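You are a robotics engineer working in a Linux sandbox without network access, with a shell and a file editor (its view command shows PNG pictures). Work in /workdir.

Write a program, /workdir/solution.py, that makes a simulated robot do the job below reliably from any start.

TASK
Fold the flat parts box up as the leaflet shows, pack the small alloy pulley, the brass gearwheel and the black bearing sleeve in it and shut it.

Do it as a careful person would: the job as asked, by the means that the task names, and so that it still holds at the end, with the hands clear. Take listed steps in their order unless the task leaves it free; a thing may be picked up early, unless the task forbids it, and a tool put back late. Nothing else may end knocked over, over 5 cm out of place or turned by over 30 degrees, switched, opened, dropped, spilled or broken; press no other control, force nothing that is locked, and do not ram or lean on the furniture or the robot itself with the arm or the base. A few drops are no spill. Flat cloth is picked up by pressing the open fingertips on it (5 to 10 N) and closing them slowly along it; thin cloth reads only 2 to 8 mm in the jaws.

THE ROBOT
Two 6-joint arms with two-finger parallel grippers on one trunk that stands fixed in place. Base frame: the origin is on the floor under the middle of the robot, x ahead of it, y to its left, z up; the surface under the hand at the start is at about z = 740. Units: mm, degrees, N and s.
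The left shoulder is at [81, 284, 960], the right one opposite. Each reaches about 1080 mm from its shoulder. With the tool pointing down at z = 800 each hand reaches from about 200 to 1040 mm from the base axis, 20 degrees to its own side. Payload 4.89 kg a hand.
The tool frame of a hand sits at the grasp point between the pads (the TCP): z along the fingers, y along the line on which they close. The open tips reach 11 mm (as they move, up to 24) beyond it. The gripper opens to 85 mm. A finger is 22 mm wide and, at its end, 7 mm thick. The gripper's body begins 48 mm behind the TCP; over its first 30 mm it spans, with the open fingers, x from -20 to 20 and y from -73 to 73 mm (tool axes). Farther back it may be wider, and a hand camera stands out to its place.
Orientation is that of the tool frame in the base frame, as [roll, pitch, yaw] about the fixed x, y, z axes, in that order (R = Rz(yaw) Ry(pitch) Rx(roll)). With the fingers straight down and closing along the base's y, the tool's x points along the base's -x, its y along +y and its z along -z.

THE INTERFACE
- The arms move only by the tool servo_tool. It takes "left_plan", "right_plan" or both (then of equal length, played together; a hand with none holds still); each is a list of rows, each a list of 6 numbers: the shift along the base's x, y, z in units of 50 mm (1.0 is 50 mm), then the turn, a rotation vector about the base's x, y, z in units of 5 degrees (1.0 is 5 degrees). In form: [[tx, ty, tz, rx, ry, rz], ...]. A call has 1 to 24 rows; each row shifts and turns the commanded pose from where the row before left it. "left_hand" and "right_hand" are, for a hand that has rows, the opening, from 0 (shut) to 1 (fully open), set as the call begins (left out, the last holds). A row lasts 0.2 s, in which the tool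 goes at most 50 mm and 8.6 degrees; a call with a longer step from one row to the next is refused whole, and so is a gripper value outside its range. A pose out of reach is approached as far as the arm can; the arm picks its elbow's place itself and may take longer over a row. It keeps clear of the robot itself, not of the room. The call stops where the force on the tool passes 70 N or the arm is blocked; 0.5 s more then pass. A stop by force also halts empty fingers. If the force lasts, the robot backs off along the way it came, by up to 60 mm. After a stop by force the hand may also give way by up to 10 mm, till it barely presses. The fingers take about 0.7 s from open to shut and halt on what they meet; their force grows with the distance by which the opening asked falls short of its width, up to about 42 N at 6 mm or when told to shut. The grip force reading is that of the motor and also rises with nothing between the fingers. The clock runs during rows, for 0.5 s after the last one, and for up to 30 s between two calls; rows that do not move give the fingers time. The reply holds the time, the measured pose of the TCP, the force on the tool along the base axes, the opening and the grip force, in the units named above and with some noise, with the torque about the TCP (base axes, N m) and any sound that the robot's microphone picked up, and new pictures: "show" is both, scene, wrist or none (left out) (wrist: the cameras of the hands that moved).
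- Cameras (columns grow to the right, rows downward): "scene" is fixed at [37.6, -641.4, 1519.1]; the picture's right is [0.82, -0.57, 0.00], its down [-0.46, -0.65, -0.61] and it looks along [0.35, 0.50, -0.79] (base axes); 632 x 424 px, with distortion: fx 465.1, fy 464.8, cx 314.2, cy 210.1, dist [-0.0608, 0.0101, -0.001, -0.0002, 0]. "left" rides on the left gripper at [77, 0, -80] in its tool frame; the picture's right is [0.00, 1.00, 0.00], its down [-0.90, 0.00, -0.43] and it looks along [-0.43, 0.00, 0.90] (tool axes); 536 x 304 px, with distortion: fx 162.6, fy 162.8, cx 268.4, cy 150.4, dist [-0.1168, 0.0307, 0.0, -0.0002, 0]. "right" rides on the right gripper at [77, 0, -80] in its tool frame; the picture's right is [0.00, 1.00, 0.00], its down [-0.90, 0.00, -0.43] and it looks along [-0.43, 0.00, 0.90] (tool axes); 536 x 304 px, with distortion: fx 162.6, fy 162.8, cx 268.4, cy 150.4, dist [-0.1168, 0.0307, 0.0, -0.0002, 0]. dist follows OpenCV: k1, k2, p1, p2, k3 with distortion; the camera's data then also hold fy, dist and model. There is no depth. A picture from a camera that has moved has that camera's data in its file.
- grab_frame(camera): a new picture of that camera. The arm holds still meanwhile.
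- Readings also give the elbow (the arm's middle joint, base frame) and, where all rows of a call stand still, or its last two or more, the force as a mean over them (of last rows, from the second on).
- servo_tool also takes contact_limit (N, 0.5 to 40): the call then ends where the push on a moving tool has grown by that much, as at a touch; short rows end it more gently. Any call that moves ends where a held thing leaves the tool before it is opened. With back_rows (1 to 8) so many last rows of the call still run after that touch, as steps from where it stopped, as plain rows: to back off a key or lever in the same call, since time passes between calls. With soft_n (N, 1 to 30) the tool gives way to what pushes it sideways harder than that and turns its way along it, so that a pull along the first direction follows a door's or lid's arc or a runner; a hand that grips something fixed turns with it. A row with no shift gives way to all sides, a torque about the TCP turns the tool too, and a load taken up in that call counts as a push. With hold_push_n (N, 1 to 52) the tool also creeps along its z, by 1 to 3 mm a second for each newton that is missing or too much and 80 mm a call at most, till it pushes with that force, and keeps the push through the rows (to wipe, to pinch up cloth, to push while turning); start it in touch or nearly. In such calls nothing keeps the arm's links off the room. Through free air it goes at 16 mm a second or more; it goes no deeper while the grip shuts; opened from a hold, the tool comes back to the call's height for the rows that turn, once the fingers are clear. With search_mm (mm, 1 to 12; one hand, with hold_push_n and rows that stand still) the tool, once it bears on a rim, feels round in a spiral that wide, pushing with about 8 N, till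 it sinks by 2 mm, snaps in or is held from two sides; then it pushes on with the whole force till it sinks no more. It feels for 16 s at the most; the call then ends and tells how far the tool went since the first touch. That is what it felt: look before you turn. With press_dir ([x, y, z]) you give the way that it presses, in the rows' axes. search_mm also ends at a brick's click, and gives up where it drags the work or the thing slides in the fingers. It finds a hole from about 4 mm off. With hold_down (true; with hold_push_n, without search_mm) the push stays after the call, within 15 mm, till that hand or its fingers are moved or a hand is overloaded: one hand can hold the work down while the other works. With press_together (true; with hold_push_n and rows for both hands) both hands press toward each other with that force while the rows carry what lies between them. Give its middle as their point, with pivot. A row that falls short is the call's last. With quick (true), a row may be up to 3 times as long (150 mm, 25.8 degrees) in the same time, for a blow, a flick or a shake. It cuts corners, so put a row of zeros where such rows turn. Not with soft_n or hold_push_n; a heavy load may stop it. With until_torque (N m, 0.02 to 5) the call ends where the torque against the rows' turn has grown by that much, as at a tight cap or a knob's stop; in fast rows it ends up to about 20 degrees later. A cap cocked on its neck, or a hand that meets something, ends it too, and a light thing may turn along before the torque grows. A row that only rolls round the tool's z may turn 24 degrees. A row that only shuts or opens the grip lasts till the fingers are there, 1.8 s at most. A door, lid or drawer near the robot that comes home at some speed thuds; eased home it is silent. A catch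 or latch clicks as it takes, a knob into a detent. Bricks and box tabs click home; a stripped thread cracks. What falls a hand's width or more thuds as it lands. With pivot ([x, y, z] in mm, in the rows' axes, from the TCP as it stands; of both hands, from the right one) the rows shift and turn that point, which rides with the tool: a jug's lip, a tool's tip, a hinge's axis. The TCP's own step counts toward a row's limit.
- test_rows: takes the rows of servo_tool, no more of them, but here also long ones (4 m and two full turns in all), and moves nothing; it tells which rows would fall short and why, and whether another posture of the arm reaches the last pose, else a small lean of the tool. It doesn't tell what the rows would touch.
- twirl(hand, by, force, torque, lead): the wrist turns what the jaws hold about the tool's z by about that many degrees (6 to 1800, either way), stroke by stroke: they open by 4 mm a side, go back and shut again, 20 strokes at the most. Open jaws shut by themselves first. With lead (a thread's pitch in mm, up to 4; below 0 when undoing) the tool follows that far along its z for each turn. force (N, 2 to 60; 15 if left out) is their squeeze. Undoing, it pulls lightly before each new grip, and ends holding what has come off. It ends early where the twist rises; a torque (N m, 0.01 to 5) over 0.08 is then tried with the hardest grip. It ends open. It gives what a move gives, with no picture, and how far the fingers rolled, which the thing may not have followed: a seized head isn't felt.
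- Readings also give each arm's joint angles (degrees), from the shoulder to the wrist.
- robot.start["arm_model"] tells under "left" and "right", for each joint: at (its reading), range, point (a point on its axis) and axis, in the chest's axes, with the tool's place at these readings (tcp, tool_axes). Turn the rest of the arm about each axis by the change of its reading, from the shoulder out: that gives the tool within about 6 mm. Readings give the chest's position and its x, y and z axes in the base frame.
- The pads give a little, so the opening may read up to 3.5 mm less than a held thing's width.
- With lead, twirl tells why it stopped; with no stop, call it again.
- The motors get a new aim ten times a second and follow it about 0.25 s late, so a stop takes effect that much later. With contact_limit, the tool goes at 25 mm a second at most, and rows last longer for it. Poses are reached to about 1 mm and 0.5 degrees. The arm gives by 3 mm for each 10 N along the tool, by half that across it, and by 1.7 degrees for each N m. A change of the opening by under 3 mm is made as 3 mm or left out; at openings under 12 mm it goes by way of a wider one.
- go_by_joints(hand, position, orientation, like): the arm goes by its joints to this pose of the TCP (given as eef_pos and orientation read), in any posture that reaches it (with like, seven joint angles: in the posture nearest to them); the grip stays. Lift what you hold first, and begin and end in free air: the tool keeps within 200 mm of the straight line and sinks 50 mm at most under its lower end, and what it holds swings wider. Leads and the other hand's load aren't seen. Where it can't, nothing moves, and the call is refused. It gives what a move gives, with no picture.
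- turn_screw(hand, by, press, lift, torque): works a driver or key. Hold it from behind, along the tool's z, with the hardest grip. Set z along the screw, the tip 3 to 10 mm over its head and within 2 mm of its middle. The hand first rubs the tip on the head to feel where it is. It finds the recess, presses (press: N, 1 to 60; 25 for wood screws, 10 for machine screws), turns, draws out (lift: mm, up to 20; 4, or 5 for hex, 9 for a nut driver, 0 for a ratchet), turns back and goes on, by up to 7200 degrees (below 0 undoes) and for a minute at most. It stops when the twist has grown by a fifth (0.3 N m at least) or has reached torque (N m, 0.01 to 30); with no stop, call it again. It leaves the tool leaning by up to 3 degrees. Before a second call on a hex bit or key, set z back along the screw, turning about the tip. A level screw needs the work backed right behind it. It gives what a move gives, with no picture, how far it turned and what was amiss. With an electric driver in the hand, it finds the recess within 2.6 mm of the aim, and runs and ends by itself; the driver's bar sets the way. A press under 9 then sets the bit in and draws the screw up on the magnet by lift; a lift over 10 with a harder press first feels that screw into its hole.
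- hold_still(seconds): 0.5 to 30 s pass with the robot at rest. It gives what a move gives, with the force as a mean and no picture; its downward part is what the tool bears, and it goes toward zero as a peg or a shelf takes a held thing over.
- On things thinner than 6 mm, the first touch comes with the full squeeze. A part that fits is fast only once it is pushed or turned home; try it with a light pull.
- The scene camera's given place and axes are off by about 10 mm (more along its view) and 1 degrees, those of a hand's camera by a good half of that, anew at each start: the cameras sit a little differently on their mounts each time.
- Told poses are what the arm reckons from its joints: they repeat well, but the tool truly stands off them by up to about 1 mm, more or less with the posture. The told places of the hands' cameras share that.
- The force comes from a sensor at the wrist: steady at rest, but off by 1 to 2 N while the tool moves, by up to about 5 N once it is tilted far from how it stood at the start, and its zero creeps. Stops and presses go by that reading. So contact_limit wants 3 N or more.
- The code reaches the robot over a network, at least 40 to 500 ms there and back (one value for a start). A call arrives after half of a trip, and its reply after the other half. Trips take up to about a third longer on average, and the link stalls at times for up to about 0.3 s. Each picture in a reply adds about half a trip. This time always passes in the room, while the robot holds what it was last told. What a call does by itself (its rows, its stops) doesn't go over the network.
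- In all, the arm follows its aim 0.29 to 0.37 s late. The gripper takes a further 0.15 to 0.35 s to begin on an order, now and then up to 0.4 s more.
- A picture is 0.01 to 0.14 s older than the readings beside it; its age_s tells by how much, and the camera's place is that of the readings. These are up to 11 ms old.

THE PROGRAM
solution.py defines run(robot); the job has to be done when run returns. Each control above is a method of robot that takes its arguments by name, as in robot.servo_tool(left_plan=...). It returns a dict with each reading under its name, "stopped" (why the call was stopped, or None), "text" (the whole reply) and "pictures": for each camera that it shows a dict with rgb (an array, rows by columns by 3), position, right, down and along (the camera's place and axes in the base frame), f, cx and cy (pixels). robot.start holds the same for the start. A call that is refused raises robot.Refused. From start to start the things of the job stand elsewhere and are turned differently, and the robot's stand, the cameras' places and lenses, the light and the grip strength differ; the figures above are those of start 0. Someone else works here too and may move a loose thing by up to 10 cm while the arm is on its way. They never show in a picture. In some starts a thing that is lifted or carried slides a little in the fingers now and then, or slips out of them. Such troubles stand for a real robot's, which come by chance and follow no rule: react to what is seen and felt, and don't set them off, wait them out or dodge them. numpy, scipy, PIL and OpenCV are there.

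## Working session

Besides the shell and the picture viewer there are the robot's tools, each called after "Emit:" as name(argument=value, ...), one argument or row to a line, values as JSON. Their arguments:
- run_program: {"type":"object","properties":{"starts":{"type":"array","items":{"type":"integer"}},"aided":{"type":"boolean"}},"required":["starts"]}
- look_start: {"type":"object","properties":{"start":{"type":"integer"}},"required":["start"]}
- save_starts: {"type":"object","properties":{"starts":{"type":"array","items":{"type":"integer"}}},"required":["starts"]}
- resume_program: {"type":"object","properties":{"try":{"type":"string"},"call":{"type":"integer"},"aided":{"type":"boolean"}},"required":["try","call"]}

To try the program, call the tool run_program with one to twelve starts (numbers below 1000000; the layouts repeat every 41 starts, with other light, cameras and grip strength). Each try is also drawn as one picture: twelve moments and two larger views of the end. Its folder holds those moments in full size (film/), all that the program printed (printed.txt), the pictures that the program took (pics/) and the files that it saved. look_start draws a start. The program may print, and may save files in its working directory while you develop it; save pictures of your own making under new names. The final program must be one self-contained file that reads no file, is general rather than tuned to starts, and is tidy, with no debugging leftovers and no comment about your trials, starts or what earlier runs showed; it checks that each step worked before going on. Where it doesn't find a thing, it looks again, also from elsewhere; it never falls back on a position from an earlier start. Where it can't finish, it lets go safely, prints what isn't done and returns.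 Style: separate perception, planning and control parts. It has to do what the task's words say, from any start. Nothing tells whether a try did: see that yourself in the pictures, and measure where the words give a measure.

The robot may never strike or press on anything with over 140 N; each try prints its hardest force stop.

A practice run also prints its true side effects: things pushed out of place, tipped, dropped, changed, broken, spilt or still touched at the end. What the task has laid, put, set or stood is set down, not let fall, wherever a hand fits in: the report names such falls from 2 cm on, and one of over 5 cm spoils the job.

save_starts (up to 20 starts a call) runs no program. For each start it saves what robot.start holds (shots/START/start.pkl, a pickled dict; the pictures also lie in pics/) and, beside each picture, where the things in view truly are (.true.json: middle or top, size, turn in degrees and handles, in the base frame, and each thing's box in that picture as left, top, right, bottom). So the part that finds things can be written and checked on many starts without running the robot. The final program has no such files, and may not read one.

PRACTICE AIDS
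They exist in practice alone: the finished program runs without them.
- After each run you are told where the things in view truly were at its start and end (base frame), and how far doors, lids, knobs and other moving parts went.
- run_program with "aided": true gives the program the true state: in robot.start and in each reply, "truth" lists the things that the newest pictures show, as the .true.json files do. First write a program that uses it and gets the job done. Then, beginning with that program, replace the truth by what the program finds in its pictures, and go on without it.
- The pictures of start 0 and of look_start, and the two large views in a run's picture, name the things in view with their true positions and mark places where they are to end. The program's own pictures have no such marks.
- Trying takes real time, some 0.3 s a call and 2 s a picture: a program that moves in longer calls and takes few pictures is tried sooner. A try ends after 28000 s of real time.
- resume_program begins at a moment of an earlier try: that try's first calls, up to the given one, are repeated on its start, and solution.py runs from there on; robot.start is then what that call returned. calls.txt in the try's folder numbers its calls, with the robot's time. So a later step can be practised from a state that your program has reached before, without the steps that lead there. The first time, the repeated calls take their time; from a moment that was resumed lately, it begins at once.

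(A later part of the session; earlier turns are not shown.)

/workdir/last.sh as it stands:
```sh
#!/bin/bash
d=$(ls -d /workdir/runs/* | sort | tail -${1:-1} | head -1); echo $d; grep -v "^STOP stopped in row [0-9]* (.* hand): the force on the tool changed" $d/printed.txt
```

Emit:
run_program(
  starts=[2],
  aided=true,
)

```text
start 2: the program ran to its end; ended at 62 s after 25 calls; force stops 0; side effects: parts box is still touched; picture: runs/016_start2/film.png
truly, at the start (base frame, mm): flat parts box middle [472.0, -100.0, 741.0], turned -166.0 degrees; small alloy pulley middle [338.0, 254.0, 748.0], turned -161.0 degrees; flat parts box inside top [473.0, -102.0, 743.0], turned -166.0 degrees; brass gearwheel middle [675.0, 173.0, 748.0], turned 120.0 degrees; black bearing sleeve middle [505.0, 265.0, 748.0], turned -24.0 degrees; leaflet middle [822.0, -156.0, 873.0], turned -96.0 degrees; flat parts box left back ear middle [613.0, -182.0, 741.0], turned to 0.0 degrees (shut 90.0, open 0.0); flat parts box left side middle [587.0, -73.0, 741.0], turned to 0.0 degrees (shut 90.0, open 0.0); flat parts box left lid wing middle [629.0, -293.0, 741.0], turned to 0.0 degrees (shut 90.0, open 0.0); flat parts box back wall middle [499.0, -210.0, 741.0], turned to -0.0 degrees (shut 90.0, open 0.0); flat parts box left front ear middle [561.0, 37.0, 741.0], turned to -0.0 degrees (shut 90.0, open 0.0); flat parts box lid middle [524.0, -315.0, 741.0], turned to 0.0 degrees (shut 90.0, open 0.0); flat parts box inner wall middle [432.0, 68.0, 741.0], turned to -0.0 degrees (shut 90.0, open 0.0); flat parts box front wall middle [446.0, 10.0, 741.0], turned to -0.0 degrees (shut 90.0, open 0.0); flat parts box wall top middle [439.0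, 39.0, 741.0], turned to -0.0 degrees (shut 90.0, open 0.0); flat parts box right back ear middle [384.0, -237.0, 741.0], turned to 0.0 degrees (shut 90.0, open 0.0)
truly, at the end (base frame, mm): flat parts box middle [474.0, -100.0, 741.0], turned -167.0 degrees; small alloy pulley middle [338.0, 254.0, 748.0], turned -161.0 degrees; flat parts box inside top [474.0, -102.0, 743.0], turned -167.0 degrees; brass gearwheel middle [675.0, 173.0, 748.0], turned 120.0 degrees; black bearing sleeve middle [505.0, 265.0, 748.0], turned -24.0 degrees; flat parts box back wall middle [499.0, -211.0, 741.0], turned to 0.2 degrees (shut 90.0, open 0.0); flat parts box right side middle [379.0, -122.0, 767.0], turned to 77.5 degrees (shut 90.0, open 0.0); flat parts box right front ear middle [354.0, -12.0, 767.0], turned to -0.0 degrees (shut 90.0, open 0.0); flat parts box right back ear middle [404.0, -232.0, 767.0], turned to -0.1 degrees (shut 90.0, open 0.0); flat parts box left side middle [589.0, -74.0, 742.0], turned to 0.1 degrees (shut 90.0, open 0.0); flat parts box left back ear middle [614.0, -184.0, 742.0], turned to 0.2 degrees (shut 90.0, open 0.0); flat parts box front wall middle [448.0, 10.0, 742.0], turned to 0.0 degrees (shut 90.0, open 0.0); flat parts box wall top middle [442.0, 39.0, 742.0], turned to -0.0 degrees (shut 90.0, open 0.0); flat parts box lid middle [523.0, -316.0, 742.0], turned to -0.2 degrees (shut 90.0, open 0.0); flat parts box inner wall middle [435.0, 68.0, 742.0], turned to -0.0 degrees (shut 90.0, open 0.0); flat parts box right lid wing middle [419.0, -343.0, 742.0], turned to -0.0 degrees (shut 90.0, open 0.0)
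truly, parts that move: flat parts box left back ear turns from 90 (shut) to 0 (open) degrees: 0 at the start, 0 to 0.2 on the way, 0.2 at the end; flat parts box left side turns from 90 (shut) to 0 (open) degrees: 0 at the start, 0 to 0.1 on the way, 0.1 at the end; flat parts box left lid wing turns from 90 (shut) to 0 (open) degrees: 0 at the start, 0 to 0 on the way, 0 at the end; flat parts box back wall turns from 90 (shut) to 0 (open) degrees: -0 at the start, -0 to 0.2 on the way, 0.2 at the end; flat parts box left front ear turns from 90 (shut) to 0 (open) degrees: -0 at the start, -0 to -0 on the way, -0 at the end; flat parts box lid turns from 90 (shut) to 0 (open) degrees: 0 at the start, -0.2 to 0 on the way, -0.2 at the end; flat parts box inner wall turns from 90 (shut) to 0 (open) degrees: -0 at the start, -0 to -0 on the way, -0 at the end; flat parts box front wall turns from 90 (shut) to 0 (open) degrees: -0 at the start, -0 to -0 on the way, 0 at the end
press tip [  0.3 -39.6   8.6] err [ 3.5 -1.6 15.3] F [ 1.9  0.1 42.6] M [0.12, -0.14, -0.03] op 0.0
11 err [0.4 0.4 0.6] F [-0.1  0.5 -0.2] ["left joints allow a turn about the tool's z of: [140.0, -200.0]"]
3 err [0.5 0.3 1. ] F [-0.5 -0.2  0.2] ["left joints allow a turn about the tool's z of: [140.0, -200.0]"]
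5 err [ 1.1 -0.1  1.2] F [0. 0. 0.] ["left joints allow a turn about the tool's z of: [140.0, -200.0]"]
8 err [0.6 0.  2.1] F [-1.2  2.2  4.1] ["left joints allow a turn about the tool's z of: [140.0, -200.0]"]
table [-1.3  2.1  3.9]
1 err [ 0.7 -0.1  0.9] F [-0.2 -0.1  0. ] ["left joints allow a turn about the tool's z of: [140.0, -200.0]"]
10 err [-3.4  0.2  0. ] F [-10.6  -0.2   0.4] ["left joints allow a turn about the tool's z of: [140.0, -200.0]"]
5 err [-4.9  0.8  0.2] F [-16.4   2.    0.2] ["left joints allow a turn about the tool's z of: [140.0, -200.0]"]
z0 -0.0 r0 52.0 F [-16.7   1.9   0.6]
23 err [-3.4  0.4  2.7] F [-12.4   4.5   7. ] ["left joints allow a turn about the tool's z of: [140.0, -200.0]"]
top F [-12.8   5.    7.3]
4 err [ 0.9 -0.1  0.6] F [-0.1  0.1 -0.2] ["left joints allow a turn about the tool's z of: [140.0, -200.0]"]
4 err [ 0.4 -0.1  0.9] F [-0.5 -0.2  0.3] ["left joints allow a turn about the tool's z of: [140.0, -200.0]"]
21 err [ 0.1 -0.7  2.7] F [-1.3  0.   4.6] ["left joints allow a turn about the tool's z of: [130.0, -210.0]"]
time_s: 55.9
left_eef_pos: [440.8, -61.9, 782.9]
left_orientation: [177.3, 0.2, 103.5]
left_ft_force: [-1.0, 0.0, 3.9]
left_mean force: [-1.07, -0.16, 4.18]
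left_moment: [-0.1, 0.16, 0.0]
left_opening: 85.2
left_finger_force: 0.3
left_joint angles: [39.9, 33.4, 0.0, 105.0, 140.2, 92.1, -36.7]
left_elbow: [235.1, 263.9, 1315.1]
right_eef_pos: [485.4, -152.4, 768.0]
right_orientation: [-178.6, 35.7, -75.8]
right_ft_force: [3.7, 1.5, 42.6]
right_mean force: [3.98, 1.38, 42.45]
right_moment: [0.04, -0.24, -0.06]
right_opening: 0.0
right_finger_force: 33.9
right_joint angles: [-0.6, 27.3, 0.0, 128.6, 147.2, 55.2, -107.1]
right_elbow: [255.0, -414.9, 1338.0]
chest position: [-0.5, 0.3, 960.0]
chest axes: [[1.0, 0.0, 0.0006], [0.0, 1.0, -0.0002], [-0.0006, 0.0002, 1.0]]
16 err [ 0.3 -0.1  1.1] F [-0.5  0.2 -0.2] ["left joints allow a turn about the tool's z of: [140.0, -200.0]"]
4 err [ 0.3 -0.1  1. ] F [-0.1  0.4 -0.6] ["left joints allow a turn about the tool's z of: [140.0, -200.0]"]
```

```bash
cd /workdir; ./last.sh | grep -E "err|^z0|^top" | cut -c1-90
```

```text
press tip [  0.3 -39.6   8.6] err [ 3.5 -1.6 15.3] F [ 1.9  0.1 42.6] M [0.12, -0.14, -0.0
11 err [0.4 0.4 0.6] F [-0.1  0.5 -0.2] ["left joints allow a turn about the tool's z of: 
3 err [0.5 0.3 1. ] F [-0.5 -0.2  0.2] ["left joints allow a turn about the tool's z of: [
5 err [ 1.1 -0.1  1.2] F [0. 0. 0.] ["left joints allow a turn about the tool's z of: [140
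8 err [0.6 0.  2.1] F [-1.2  2.2  4.1] ["left joints allow a turn about the tool's z of: [
1 err [ 0.7 -0.1  0.9] F [-0.2 -0.1  0. ] ["left joints allow a turn about the tool's z of
10 err [-3.4  0.2  0. ] F [-10.6  -0.2   0.4] ["left joints allow a turn about the tool's 
5 err [-4.9  0.8  0.2] F [-16.4   2.    0.2] ["left joints allow a turn about the tool's z
z0 -0.0 r0 52.0 F [-16.7   1.9   0.6]
23 err [-3.4  0.4  2.7] F [-12.4   4.5   7. ] ["left joints allow a turn about the tool's 
top F [-12.8   5.    7.3]
4 err [ 0.9 -0.1  0.6] F [-0.1  0.1 -0.2] ["left joints allow a turn about the tool's z of
4 err [ 0.4 -0.1  0.9] F [-0.5 -0.2  0.3] ["left joints allow a turn about the tool's z of
21 err [ 0.1 -0.7  2.7] F [-1.3  0.   4.6] ["left joints allow a turn about the tool's z o
16 err [ 0.3 -0.1  1.1] F [-0.5  0.2 -0.2] ["left joints allow a turn about the tool's z o
4 err [ 0.3 -0.1  1. ] F [-0.1  0.4 -0.6] ["left joints allow a turn about the tool's z of
```

```bash
cd /workdir && ls && cat exp/base.py && cat exp/e6.py && cat lib.py && cat last.sh
```

```text
exp
last.sh
lib.py
pics
runs
shots
solution.py
start0
summ.py
v
import numpy as np, cv2, json, pickle
from scipy.spatial.transform import Rotation as Rot
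np.set_printoptions(precision=1,suppress=True,linewidth=200)
A=lambda *v: np.array(v,float)
def unit(v): v=np.asarray(v,float); return v/np.linalg.norm(v)
def rot(axis,deg): return Rot.from_rotvec(unit(axis)*np.radians(deg)).as_matrix()
DOWN=np.diag([-1.,1,-1])
class Ctl:
    def __init__(s,robot):
        s.r=robot; s.last=robot.start; s.cmd={h:s.meas(h) for h in ('left','right')}
    def meas(s,h):
        return np.array(s.last[h+'_eef_pos'],float), Rot.from_euler('xyz',s.last[h+'_orientation'],degrees=True).as_matrix()
    def force(s,h): return np.array(s.last[h+'_ft_force'])
    def rows(s,h,poses):
        p,R=s.cmd[h]; out=[]
        for q,Q in poses:
            out.append([float(x) for x in np.r_[(q-p)/50,np.degrees(Rot.from_matrix(Q@R.T).as_rotvec())/5]]); p,R=q,Q
        return out
    def play(s,paths,hands={},**kw):
        n=max(len(p) for p in paths.values())
        paths={h:list(p)+[p[-1]]*(n-len(p)) for h,p in paths.items()}
        show=kw.pop('show',None)
        for i in range(0,n,24):
            a=dict(kw)
            for h,p in paths.items():
                a[h+'_plan']=s.rows(h,p[i:i+24])
                if h in hands and i==0: a[h+'_hand']=hands[h]
            if show and i+24>=n: a['show']=show
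            s.last=s.r.servo_tool(**a)
            for h,p in paths.items(): s.cmd[h]=p[i:i+24][-1]
            if s.last['stopped']:
                if 'as was asked' not in s.last['stopped']: print('STOP',s.last['stopped'])
                for h in paths: s.cmd[h]=s.meas(h)
                break
            extra=[l for l in s.last['text'].split('\n') if not l.startswith(('time_s','left_','right_','chest','left joints','right joints'))]
            if extra: print('TEXT',extra)
            for h in paths:
                if np.linalg.norm(s.meas(h)[0]-s.cmd[h][0])>22: print('SHORT',h,s.meas(h)[0],s.cmd[h][0]); raise SystemExit
        return s.last
    def line(s,a,b,step=40,turn=8):
        (p,R),(q,Q)=a,b; v=Rot.from_matrix(Q@R.T).as_rotvec()
        n=max(1,int(np.ceil(max(np.linalg.norm(q-p)/step,np.degrees(np.linalg.norm(v))/turn))))
        return [(p+(q-p)*k/n,Rot.from_rotvec(v*k/n).as_matrix()@R) for k in range(1,n+1)]
    def go(s,h,p,R=None,hand=None,step=40,still=0,**kw):
        R=s.cmd[h][1] if R is None else R
        path=s.line(s.cmd[h],(np.array(p,float),R),step); path+=[path[-1]]*still
        return s.play({h:path},{} if hand is None else {h:hand},**kw)
    def rep(s,h,tag=''):
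        p,R=s.meas(h); print(tag,h,'t',s.last['time_s'],'p',p,'err',p-s.cmd[h][0],'F',s.force(h),'M',s.last[h+'_moment'],'open',s.last[h+'_opening'])
def truth(d): return {t['name'].replace('flat parts box ','').replace('flat parts box','box'):t for t in d['truth']}
def reach(op): return np.interp(op,[0,20,42.8,60,72,85.2],[24,23.8,22.2,19,15.8,11])
class Box:
    def __init__(s,T):
        b=T['box']; a=np.radians(b['yaw']-180)
        for n in ('lid','inner wall'):
            if n in T and abs(T[n]['now'])<2 and abs(T.get('back wall' if n=='lid' else 'front wall',{'now':9})['now'])<2:
                v=(np.array(T[n]['centre'])-b['centre'])*(-1 if n=='lid' else 1); a=np.arctan2(v[1],v[0])-np.pi/2; break
        s.o=A(b['centre'][0],b['centre'][1],740); s.R=rot(A(0,0,1),np.degrees(a)); s.a=np.degrees(a)
    def pose(s,tip,R=DOWN,op=0):
        Q=s.R@R; return s.o+s.R@np.asarray(tip,float)-Q[:,2]*reach(op),Q
def angles(c,tag='',cam='scene'):
    d=c.r.grab_frame(camera=cam); T=truth(d)
    print(tag,{''.join(w[0] for w in n.split()) if ' ' in n else n:t['now'] for n,t in T.items() if 'now' in t and abs(t['now'])>0.5},T.get('box',{}).get('centre'),T.get('box',{}).get('yaw'),T.get('box',{}).get('tilt'))
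    return T
X,Y,Z=np.eye(3)
class Exp(Ctl):
    def __init__(s,robot):
        super().__init__(robot); s.B=Box(truth(robot.start)); s.zero={'left':np.zeros(3),'right':np.zeros(3)}; s.op={h:s.last[h+'_opening'] for h in s.zero}
    def to(s,h,tip,R=DOWN,op=0,**k):
        s.op[h]=op
        return s.go(h,*s.B.pose(tip,R,op),hand=op/85,**k)
    def F(s,h): return np.array(s.last.get(h+'_mean force',s.force(h)))-s.zero[h]
    def tare(s,h): s.zero[h]=np.array(s.last.get(h+'_mean force',s.force(h)))
    def tip(s,h):
        p,R=s.meas(h); return s.B.R.T@(p+R[:,2]*reach(s.last[h+'_opening'])-s.B.o)
    def rp(s,h,tag=''): print(tag,'tip',s.tip(h),'err',s.B.R.T@(s.meas(h)[0]-s.cmd[h][0]),'F',s.B.R.T@s.F(h),'M',s.last[h+'_moment'],'op',s.last[h+'_opening'])
    def press(s,h,f,lat=A(0,0,0)):
        s.tare(h); s.go(h,s.cmd[h][0]-A(0,0,15),step=2,contact_limit=3); s.go(h,s.cmd[h][0]-A(0,0,2),still=3)
        for k in range(7):
            F=s.F(h); e=F-A(0,0,f)-s.B.R@lat
            if np.linalg.norm(e[:2])<1.5 and abs(e[2])<2.5: break
            dz=np.clip(e[2]/2.7,-4,4)
            s.go(h,s.cmd[h][0]+A(e[0]/5,e[1]/5,dz),still=3)
        s.rp(h,'press')
def orient(z,x):
    z=unit(z); x=unit(np.asarray(x,float)-z*np.dot(x,z)); return np.column_stack([x,np.cross(z,x),z])
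S=lambda a: np.sin(np.radians(a)); C=lambda a: np.cos(np.radians(a))
def allang(c,tag=''):
    T={}
    for cam in ('scene',): T.update(truth(c.r.grab_frame(camera=cam)))
    print('>>',tag,{''.join(w[0] for w in n.split()) if ' ' in n else n:t['now'] for n,t in sorted(T.items()) if 'now' in t and abs(t['now'])>0.9},T.get('box',{}).get('centre'),T.get('box',{}).get('yaw'),T.get('box',{}).get('tilt'),'t',c.last['time_s'])
    return T
class Exp2(Exp):
    def path(s,h,tips,R,op,still=0,**k):
        P=[]; cur=s.cmd[h]
        for i,t in enumerate(tips):
            q=s.B.pose(t,R[i] if isinstance(R,list) else R,op); P+=s.line(cur,q); cur=q
        return s.play({h:P+[P[-1]]*still},{h:op/85},**k)
    def edge_set(s,h,O,e,L,cam,N,top,op=85):
        R=orient(-Z*C(3)-e*S(3),cam); y=R[:,1]*np.sign(-R[:,1]@e)
        P=lambda r,z: O+e*r+Z*z+y*op/2
        s.to(h,P(L+8,70),R,op); s.to(h,P(L+8,6),R,op,still=3); s.tare(h)
        s.to(h,P(L+8,-2.5),R,op,step=2,still=3); z0=(s.tip(h)-y*op/2)[2]+0.3; print('table',s.F(h))
        s.to(h,P(L+8,z0),R,op); s.to(h,P(L-5,z0),R,op,step=2,still=3); r0=(s.tip(h)-y*op/2-O)@e
        r=r0-N/2.4; s.to(h,P(r,z0),R,op,step=2,still=3); print('z0 %.1f r0 %.1f'%(z0,r0),'F',s.B.R.T@s.F(h))
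        s.path(h,[P(r*C(a),z0+r*S(a)) for a in np.linspace(0,top,14)[1:]],R,op,still=10); print('top F',s.B.R.T@s.F(h))
        return R,P
def run(robot):
    c=Exp2(robot); B=c.B
    H=orient((0,S(35),-C(35)),-Y)
    c.to('right',(0,-40,150),H); c.to('right',(0,-40,15),H,still=3); c.press('right',45)
    h='left'
    for sx in (-1,1):
        e=X*sx; O=A(91.5*sx,45,0)
        c.to(h,(100*sx,60,150),orient(-Z,Y),85)
        R,P=c.edge_set(h,O,e,53.5,Y,16,50); allang(c,'stage1')
        c.path(h,[P(62,40),P(62,3)],R,85); allang(c,'released')
        tips=[P(52*C(a)+1.5*S(a),max(3,1.5+53.5*S(a)-16)) for a in np.arange(20,91,7)]+[P(38*C(a)+1.5*S(a),1.5+38*S(a)-1.5*C(a)) for a in np.linspace(95,140,7)]
        c.path(h,tips,R,85,still=3); c.rp(h,'over'); robot.hold_still(seconds=6); allang(c,'over')
        c.path(h,tips[::-1][:10]+[P(35,40),P(35,90)],R,85); allang(c,'side')
    c.rp('right')
    R=orient(-Z,Y)
    for sx in (-1,1):
        # ear angle a: direction d, outer normal m
        def tip(a,r=40,z=14):
            d=A(-sx*S(a),C(a),0); m=A(sx*C(a),sx*sx*S(a),0)
            return A(91.5*sx,83,z)+d*r+m*(1.5+11*abs(m[1])+7*abs(m[0]))
        c.to(h,tip(0,z=90)+X*sx*22,R,0,still=3); c.to(h,tip(0)+X*sx*22,R,0,still=3); c.tare(h)
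        for a0,a1 in ((0,45),(45,90),(90,120),(120,150)):
            c.path(h,[tip(a) for a in np.linspace(a0,a1,7)],R,0,still=3); c.rp(h,a1); allang(c,'ear')
        robot.hold_still(seconds=6)
        c.path(h,[tip(a) for a in np.linspace(150,60,10)]+[tip(60,z=90)],R,0); allang(c,'ear free')
import numpy as np, cv2, json, pickle
def project(cam,P):
    P=np.asarray(P,float); d=P-np.asarray(cam['position'])
    z=d@np.asarray(cam['along']); x=d@np.asarray(cam['right'])/z; y=d@np.asarray(cam['down'])/z
    k1,k2,p1,p2,k3=cam['dist']; r2=x*x+y*y; g=1+k1*r2+k2*r2*r2+k3*r2**3
    xd=x*g+2*p1*x*y+p2*(r2+2*x*x); yd=y*g+p1*(r2+2*y*y)+2*p2*x*y
    u=cam['f']*xd+cam['cx']; v=cam['fy']*yd+cam['cy']
    u=np.where(z>1,u,-1e4); 
    return np.stack([u,v],-1)
def rectify(cam,o,ex,ey,xr,yr,s=1.0,rgb=None):
    xs=np.arange(xr[0],xr[1],1/s); ys=np.arange(yr[0],yr[1],1/s)
    X,Y=np.meshgrid(xs,ys); P=np.asarray(o)+X[...,None]*np.asarray(ex)+Y[...,None]*np.asarray(ey)
    uv=project(cam,P).astype(np.float32)
    return cv2.remap(cam['rgb'] if rgb is None else rgb,uv[...,0],uv[...,1],cv2.INTER_CUBIC)
def start(s): return pickle.load(open(f'/workdir/shots/{s}/start.pkl','rb'))
def things(s):
    th={}
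    for c in ['scene','left','right']:
        for t in json.load(open(f'/workdir/shots/{s}/pics/000_{c}.true.json'))['things']: th[t['name']]=t
    return th
def loadpic(path):
    c=json.load(open(path.replace('.png','.json'))); c['rgb']=cv2.imread(path)[...,::-1].copy(); return c
def save(p,rgb): cv2.imwrite(p,np.ascontiguousarray(rgb[...,::-1]))
#!/bin/bash
d=$(ls -d /workdir/runs/* | sort | tail -${1:-1} | head -1); echo $d; grep -v "^STOP stopped in row [0-9]* (.* hand): the force on the tool changed" $d/printed.txt
```

```bash
cd /workdir && ls runs runs/016 start0 start0/pics shots/2 shots/2/pics; cat summ.py
```

```text
runs:
004_start2
005_start2
006_start2
007_start2
008_start2
009_start2
010_start2
011_start2
012_start2
013_start2
014_start2
015_start2
016_start2

shots/2:
pics
start.pkl

shots/2/pics:
000_left.json
000_left.png
000_left.true.json
000_right.json
000_right.png
000_right.true.json
000_scene.json
000_scene.png
000_scene.true.json

start0:
pics

start0/pics:
000_left.json
000_left.png
000_right.json
000_right.png
000_scene.json
000_scene.png
import json,glob,pickle,sys,numpy as np
def things(s):
    th={}
    for c in ['scene','left','right']:
        for t in json.load(open(f'shots/{s}/pics/000_{c}.true.json'))['things']: th[t['name']]=t
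    return th
if __name__=='__main__':
  for s in range(44):
    d=pickle.load(open(f'shots/{s}/start.pkl','rb'))
    th=things(s)
    th.setdefault('leaflet',{'centre':[0,0,0],'yaw':0}); b=th['flat parts box']; I=lambda v:[int(round(x)) for x in v]
    print(s,'box',I(b['centre']),I(b['size']),b['yaw'],'in',I(th.get('flat parts box inside',{}).get('size',[])), 'leaf',I(th['leaflet']['centre'][:2]),th['leaflet']['yaw'],[(n.split()[-1][0],I(t['centre'][:2]),I(t['size'][1:])) for n,t in th.items() if 'box' not in n and n!='leaflet'], I(d['chest position']), round(d['chest axes'][0][1],3))ls: cannot access 'runs/016': No such file or directory
```

View /workdir/start0/pics/000_scene.png

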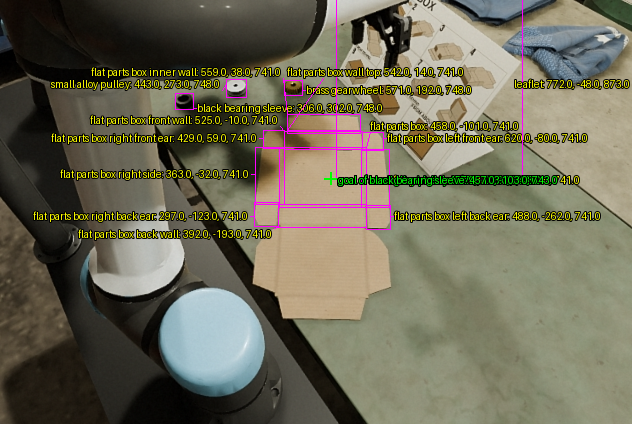

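```bash
cd /workdir && ls v runs/016_start2 runs/016_start2/film; ls runs/014_start2; python3 summ.py; cat runs/014_start2/printed.txt | tail -50
```

```text
runs/016_start2:
calls.txt
film
film.png
pics
printed.txt
solution.py

runs/016_start2/film:
00_0s.png
01_6s.png
02_12s.png
03_19s.png
04_24s.png
05_30s.png
06_36s.png
07_41s.png
08_49s.png
09_56s.png
10_62s.png
11_62s.png

v:
a.png
b.png
sc0.png
sc12.png
sc18.png
sc6.png
calls.txt
film
film.png
pics
printed.txt
solution.py
0 box [458, -101, 741] [183, 173, 3] 144.0 in [156, 136] leaf [772, -48] -95.0 [('p', [443, 273], [52, 17]), ('g', [571, 192], [47, 16]), ('s', [306, 302], [44, 17])] [0, 0, 960] -0.0
1 box [430, -211, 741] [183, 173, 3] 179.0 in [156, 136] leaf [789, -98] -84.0 [('p', [574, 94], [52, 17]), ('g', [469, 100], [47, 16]), ('s', [558, 176], [44, 17])] [0, 0, 960] -0.0
2 box [472, -100, 741] [183, 173, 3] -166.0 in [156, 136] leaf [822, -156] -96.0 [('p', [338, 254], [52, 17]), ('g', [675, 173], [47, 16]), ('s', [505, 265], [44, 17])] [0, 0, 960] -0.0
3 box [390, -171, 741] [183, 173, 3] 177.0 in [156, 136] leaf [0, 0] 0 [('p', [605, 58], [52, 17]), ('g', [320, 83], [47, 16]), ('s', [410, 152], [44, 17])] [0, 0, 960] -0.0
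4 box [408, -106, 741] [183, 173, 3] 175.0 in [156, 136] leaf [764, -112] -81.0 [('p', [357, 327], [52, 17]), ('g', [361, 160], [47, 16]), ('s', [470, 213], [44, 17])] [0, 0, 960] -0.0
5 box [471, -59, 741] [183, 173, 3] 157.0 in [156, 136] leaf [753, -118] -94.0 [('p', [374, 250], [52, 17]), ('g', [625, 236], [47, 16]), ('s', [331, 327], [44, 17])] [0, 0, 960] -0.0
6 box [569, -245, 741] [183, 173, 3] 149.0 in [156, 136] leaf [860, -161] -97.0 [('p', [657, 0], [52, 17]), ('g', [635, 90], [47, 16]), ('s', [489, 120], [44, 17])] [0, 0, 960] 0.0
7 box [494, -112, 741] [183, 173, 3] 148.0 in [156, 136] leaf [863, -82] -77.0 [('p', [433, 150], [52, 17]), ('g', [512, 130], [47, 16]), ('s', [665, 75], [44, 17])] [0, 0, 960] -0.0
8 box [470, -131, 741] [183, 173, 3] -168.0 in [156, 136] leaf [748, -79] -88.0 [('p', [594, 205], [52, 17]), ('g', [494, 145], [47, 16]), ('s', [361, 148], [44, 17])] [0, 0, 960] -0.0
9 box [399, -35, 741] [183, 173, 3] -158.0 in [156, 136] leaf [731, -172] -97.0 [('p', [368, 311], [52, 17]), ('g', [336, 229], [47, 16]), ('s', [555, 215], [44, 17])] [0, 0, 960] -0.0
10 box [440, -19, 741] [183, 173, 3] 169.0 in [156, 136] leaf [821, 20] -89.0 [('p', [660, 133], [52, 17]), ('g', [511, 217], [47, 16]), ('s', [322, 245], [44, 17])] [0, 0, 960] -0.0
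11 box [404, -237, 741] [183, 173, 3] -171.0 in [156, 136] leaf [831, -174] -96.0 [('p', [335, 52], [52, 17]), ('g', [452, 58], [47, 16]), ('s', [552, 93], [44, 17])] [0, 0, 960] 0.0
12 box [379, -13, 741] [183, 173, 3] 174.0 in [156, 136] leaf [794, 32] -90.0 [('p', [376, 278], [52, 17]), ('g', [596, 327], [47, 16]), ('s', [461, 262], [44, 17])] [0, 0, 960] -0.0
13 box [442, -169, 741] [183, 173, 3] 176.0 in [156, 136] leaf [828, -78] -84.0 [('p', [585, 142], [52, 17]), ('g', [632, 47], [47, 16]), ('s', [322, 124], [44, 17])] [0, 0, 960] -0.0
14 box [430, -202, 741] [183, 173, 3] 174.0 in [156, 136] leaf [780, -164] -85.0 [('p', [518, 121], [52, 17]), ('g', [383, 218], [47, 16]), ('s', [384, 86], [44, 17])] [0, 0, 960] 0.0
15 box [469, -125, 741] [183, 173, 3] 156.0 in [156, 136] leaf [0, 0] 0 [('p', [490, 173], [52, 17]), ('g', [675, 113], [47, 16]), ('s', [662, 196], [44, 17])] [0, 0, 960] -0.0
16 box [460, -138, 741] [183, 173, 3] 160.0 in [156, 136] leaf [810, -74] -90.0 [('p', [346, 162], [52, 17]), ('g', [524, 121], [47, 16]), ('s', [655, -13], [44, 17])] [0, 0, 960] -0.0
17 box [441, -137, 741] [183, 173, 3] 179.0 in [156, 136] leaf [775, -200] -105.0 [('p', [684, 108], [52, 17]), ('g', [496, 178], [47, 16]), ('s', [301, 79], [44, 17])] [0, 0, 960] -0.0
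18 box [402, -204, 741] [183, 173, 3] -154.0 in [156, 136] leaf [752, -186] -94.0 [('p', [332, 214], [52, 17]), ('g', [543, 114], [47, 16]), ('s', [240, 131], [44, 17])] [0, 0, 960] -0.0
19 box [456, -200, 741] [183, 173, 3] -179.0 in [156, 136] leaf [738, -299] -83.0 [('p', [412, 181], [52, 17]), ('g', [313, 168], [47, 16]), ('s', [602, 1], [44, 17])] [0, 0, 960] -0.0
20 box [419, -178, 741] [183, 173, 3] -170.0 in [156, 136] leaf [745, -273] -88.0 [('p', [357, 42], [52, 17]), ('g', [447, 124], [47, 16]), ('s', [565, 145], [44, 17])] [0, 0, 960] -0.0
21 box [464, -248, 741] [183, 173, 3] 149.0 in [156, 136] leaf [777, -155] -89.0 [('p', [393, 120], [52, 17]), ('g', [589, 189], [47, 16]), ('s', [588, 52], [44, 17])] [0, 0, 960] 0.0
22 box [488, -238, 741] [183, 173, 3] 165.0 in [156, 136] leaf [870, -142] -94.0 [('p', [487, 52], [52, 17]), ('g', [556, 213], [47, 16]), ('s', [573, 133], [44, 17])] [0, 0, 960] -0.0
23 box [434, -30, 741] [183, 173, 3] 179.0 in [156, 136] leaf [762, 42] -71.0 [('p', [324, 362], [52, 17]), ('g', [421, 272], [47, 16]), ('s', [408, 379], [44, 17])] [0, 0, 960] 0.0
24 box [438, -191, 741] [183, 173, 3] 145.0 in [156, 136] leaf [765, -120] -95.0 [('p', [519, 78], [52, 17]), ('g', [433, 56], [47, 16]), ('s', [423, 181], [44, 17])] [0, 0, 960] -0.0
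25 box [446, -81, 741] [183, 173, 3] 158.0 in [156, 136] leaf [787, -119] -92.0 [('p', [403, 155], [52, 17]), ('g', [636, 72], [47, 16]), ('s', [591, 183], [44, 17])] [0, 0, 960] -0.0
26 box [536, -114, 741] [183, 173, 3] -143.0 in [156, 136] leaf [0, 0] 0 [('p', [485, 219], [52, 17]), ('g', [575, 265], [47, 16]), ('s', [655, 103], [44, 17])] [0, 0, 960] -0.0
27 box [436, -1, 741] [183, 173, 3] 149.0 in [156, 136] leaf [779, -86] -81.0 [('p', [410, 308], [52, 17]), ('g', [362, 196], [47, 16]), ('s', [585, 197], [44, 17])] [0, 0, 960] -0.0
28 box [505, -62, 741] [183, 173, 3] 171.0 in [156, 136] leaf [777, -133] -106.0 [('p', [410, 259], [52, 17]), ('g', [343, 171], [47, 16]), ('s', [599, 264], [44, 17])] [0, 0, 960] 0.0
29 box [431, -220, 741] [183, 173, 3] -162.0 in [156, 136] leaf [792, -216] -108.0 [('p', [457, 85], [52, 17]), ('g', [492, 260], [47, 16]), ('s', [608, 292], [44, 17])] [0, 0, 960] -0.0
30 box [486, -181, 741] [183, 173, 3] 150.0 in [156, 136] leaf [776, -232] -85.0 [('p', [314, 32], [52, 17]), ('g', [408, 166], [47, 16]), ('s', [576, 88], [44, 17])] [0, 0, 960] -0.0
31 box [493, -178, 741] [183, 173, 3] 169.0 in [156, 136] leaf [817, -187] -82.0 [('p', [407, 128], [52, 17]), ('g', [639, 25], [47, 16]), ('s', [609, 220], [44, 17])] [0, 0, 960] -0.0
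32 box [358, -180, 741] [183, 173, 3] 177.0 in [156, 136] leaf [706, -177] -83.0 [('p', [324, 80], [52, 17]), ('g', [497, 204], [47, 16]), ('s', [440, 102], [44, 17])] [0, 0, 960] -0.0
33 box [477, -86, 741] [183, 173, 3] -175.0 in [156, 136] leaf [754, -220] -84.0 [('p', [330, 172], [52, 17]), ('g', [515, 153], [47, 16]), ('s', [426, 277], [44, 17])] [0, 0, 960] -0.0
34 box [508, -150, 741] [183, 173, 3] -171.0 in [156, 136] leaf [800, -177] -91.0 [('p', [323, 13], [52, 17]), ('g', [417, 156], [47, 16]), ('s', [557, 123], [44, 17])] [0, 0, 960] -0.0
35 box [385, -102, 741] [183, 173, 3] -177.0 in [156, 136] leaf [734, -104] -90.0 [('p', [633, 227], [52, 17]), ('g', [466, 208], [47, 16]), ('s', [372, 157], [44, 17])] [0, 0, 960] -0.0
36 box [437, -55, 741] [183, 173, 3] -171.0 in [156, 136] leaf [791, -33] -91.0 [('p', [423, 363], [52, 17]), ('g', [426, 287], [47, 16]), ('s', [557, 239], [44, 17])] [0, 0, 960] -0.0
37 box [521, -148, 741] [183, 173, 3] -167.0 in [156, 136] leaf [811, -266] -83.0 [('p', [351, 85], [52, 17]), ('g', [434, 124], [47, 16]), ('s', [522, 173], [44, 17])] [0, 0, 960] 0.0
38 box [371, -240, 741] [183, 173, 3] 170.0 in [156, 136] leaf [750, -277] -106.0 [('p', [576, 106], [52, 17]), ('g', [335, 79], [47, 16]), ('s', [426, 40], [44, 17])] [0, 0, 960] 0.0
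39 box [403, -144, 741] [183, 173, 3] -173.0 in [156, 136] leaf [728, -277] -105.0 [('p', [353, 77], [52, 17]), ('g', [635, 19], [47, 16]), ('s', [446, 127], [44, 17])] [0, 0, 960] -0.0
40 box [526, -208, 741] [183, 173, 3] 148.0 in [156, 136] leaf [872, -122] -94.0 [('p', [491, 70], [52, 17]), ('g', [390, 171], [47, 16]), ('s', [579, 40], [44, 17])] [0, 0, 960] -0.0
41 box [458, -101, 741] [183, 173, 3] 144.0 in [156, 136] leaf [772, -48] -95.0 [('p', [443, 273], [52, 17]), ('g', [571, 192], [47, 16]), ('s', [306, 302], [44, 17])] [0, 0, 960] -0.0
42 box [430, -211, 741] [183, 173, 3] 179.0 in [156, 136] leaf [789, -98] -84.0 [('p', [574, 94], [52, 17]), ('g', [469, 100], [47, 16]), ('s', [558, 176], [44, 17])] [0, 0, 960] -0.0
43 box [472, -100, 741] [183, 173, 3] -166.0 in [156, 136] leaf [822, -156] -96.0 [('p', [338, 254], [52, 17]), ('g', [675, 173], [47, 16]), ('s', [505, 265], [44, 17])] [0, 0, 960] -0.0
press tip [  0.1 -39.7   8.6] err [ 3.4 -2.  15.1] F [ 0.  -1.5 43.2] M [0.02, -0.09, -0.02] op 0.0
z0 -0.3 r0 47.0 F [-2.3  0.3  3.2]
top F [-0.2  0.5 -0.1]
>> stage1 {} [484.0, -101.0, 741.0] -169.0 0 t 42.6
>> released {} [484.0, -101.0, 741.0] -169.0 0 t 44.0
over tip [-22.1  44.8  29.1] err [-1.2 -0.2 -0.3] F [-0.4  0.2  0.2] M [0.03, -0.06, 0.01] op 85.2
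>> over {} [484.0, -101.0, 741.0] -169.0 0 t 49.2
>> side {} [484.0, -101.0, 741.0] -169.0 0 t 59.5
z0 3.0 r0 45.7 F [0.1 0.  0.1]
top F [ 0.3 -0.1 -0.5]
>> stage1 {} [484.0, -101.0, 741.0] -169.0 0 t 78.2
>> released {} [484.0, -101.0, 741.0] -169.0 0 t 79.6
over tip [21.1 45.7 29. ] err [ 0.2  0.7 -0.4] F [ 0.2  0.  -0.1] M [0.03, 0.02, 0.01] op 85.2
>> over {} [484.0, -101.0, 741.0] -169.0 0 t 84.8
>> side {} [484.0, -101.0, 741.0] -169.0 0 t 95.1
 tip [  0.9 -40.5   9.5] err [ 4.3 -2.7 16. ] F [-0.1  0.6  0.6] M [-0.25, -0.19, -0.05] op 0.0
45 tip [-73.  121.3  13.6] err [ 0.3 -0.1 -0.4] F [-0.6  0.6  0.5] M [-0.02, -0.07, -0.01] op 0.0
>> ear {} [484.0, -101.0, 741.0] -169.0 0 t 102.5
90 tip [-50.9  95.6  13.6] err [ 0.7  0.  -0.4] F [-0.1  0.4  0.4] M [-0.01, -0.01, 0.0] op 0.0
>> ear {} [484.0, -101.0, 741.0] -169.0 0 t 105.5
120 tip [-49.6  75.3  13.7] err [ 0.1 -0.3 -0.3] F [-0.4  0.5  0.2] M [-0.09, -0.05, -0.01] op 0.0
>> ear {} [484.0, -101.0, 741.0] -169.0 0 t 108.5
150 tip [-60.2  55.6  14.1] err [0.  0.6 0.1] F [-0.2  0.7  0.3] M [-0.06, -0.01, 0.01] op 0.0
>> ear {} [484.0, -101.0, 741.0] -169.0 0 t 111.5
>> ear free {} [484.0, -101.0, 741.0] -169.0 0 t 121.6
45 tip [ 73.8 121.4  13.8] err [ 0.6 -0.  -0.2] F [0.1 0.2 0.1] M [0.0, 0.03, 0.0] op 0.0
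>> ear {} [484.0, -101.0, 741.0] -169.0 0 t 128.8
90 tip [51.6 95.8 13.9] err [ 0.2  0.2 -0.1] F [-0.2  0.4  0.2] M [-0.03, 0.01, 0.0] op 0.0
>> ear {} [484.0, -101.0, 741.0] -169.0 0 t 131.8
120 tip [49.9 76.1 13.9] err [ 0.4  0.4 -0.1] F [-0.1  0.5  0.1] M [-0.05, -0.05, 0.0] op 0.0
>> ear {} [484.0, -101.0, 741.0] -169.0 0 t 134.8
150 tip [60.9 55.2 14.2] err [0.8 0.2 0.2] F [-0.1  0.2  0.1] M [-0.02, -0.05, -0.01] op 0.0
>> ear {} [484.0, -101.0, 741.0] -169.0 0 t 137.9
>> ear free {} [484.0, -101.0, 741.0] -169.0 0 t 147.9
```

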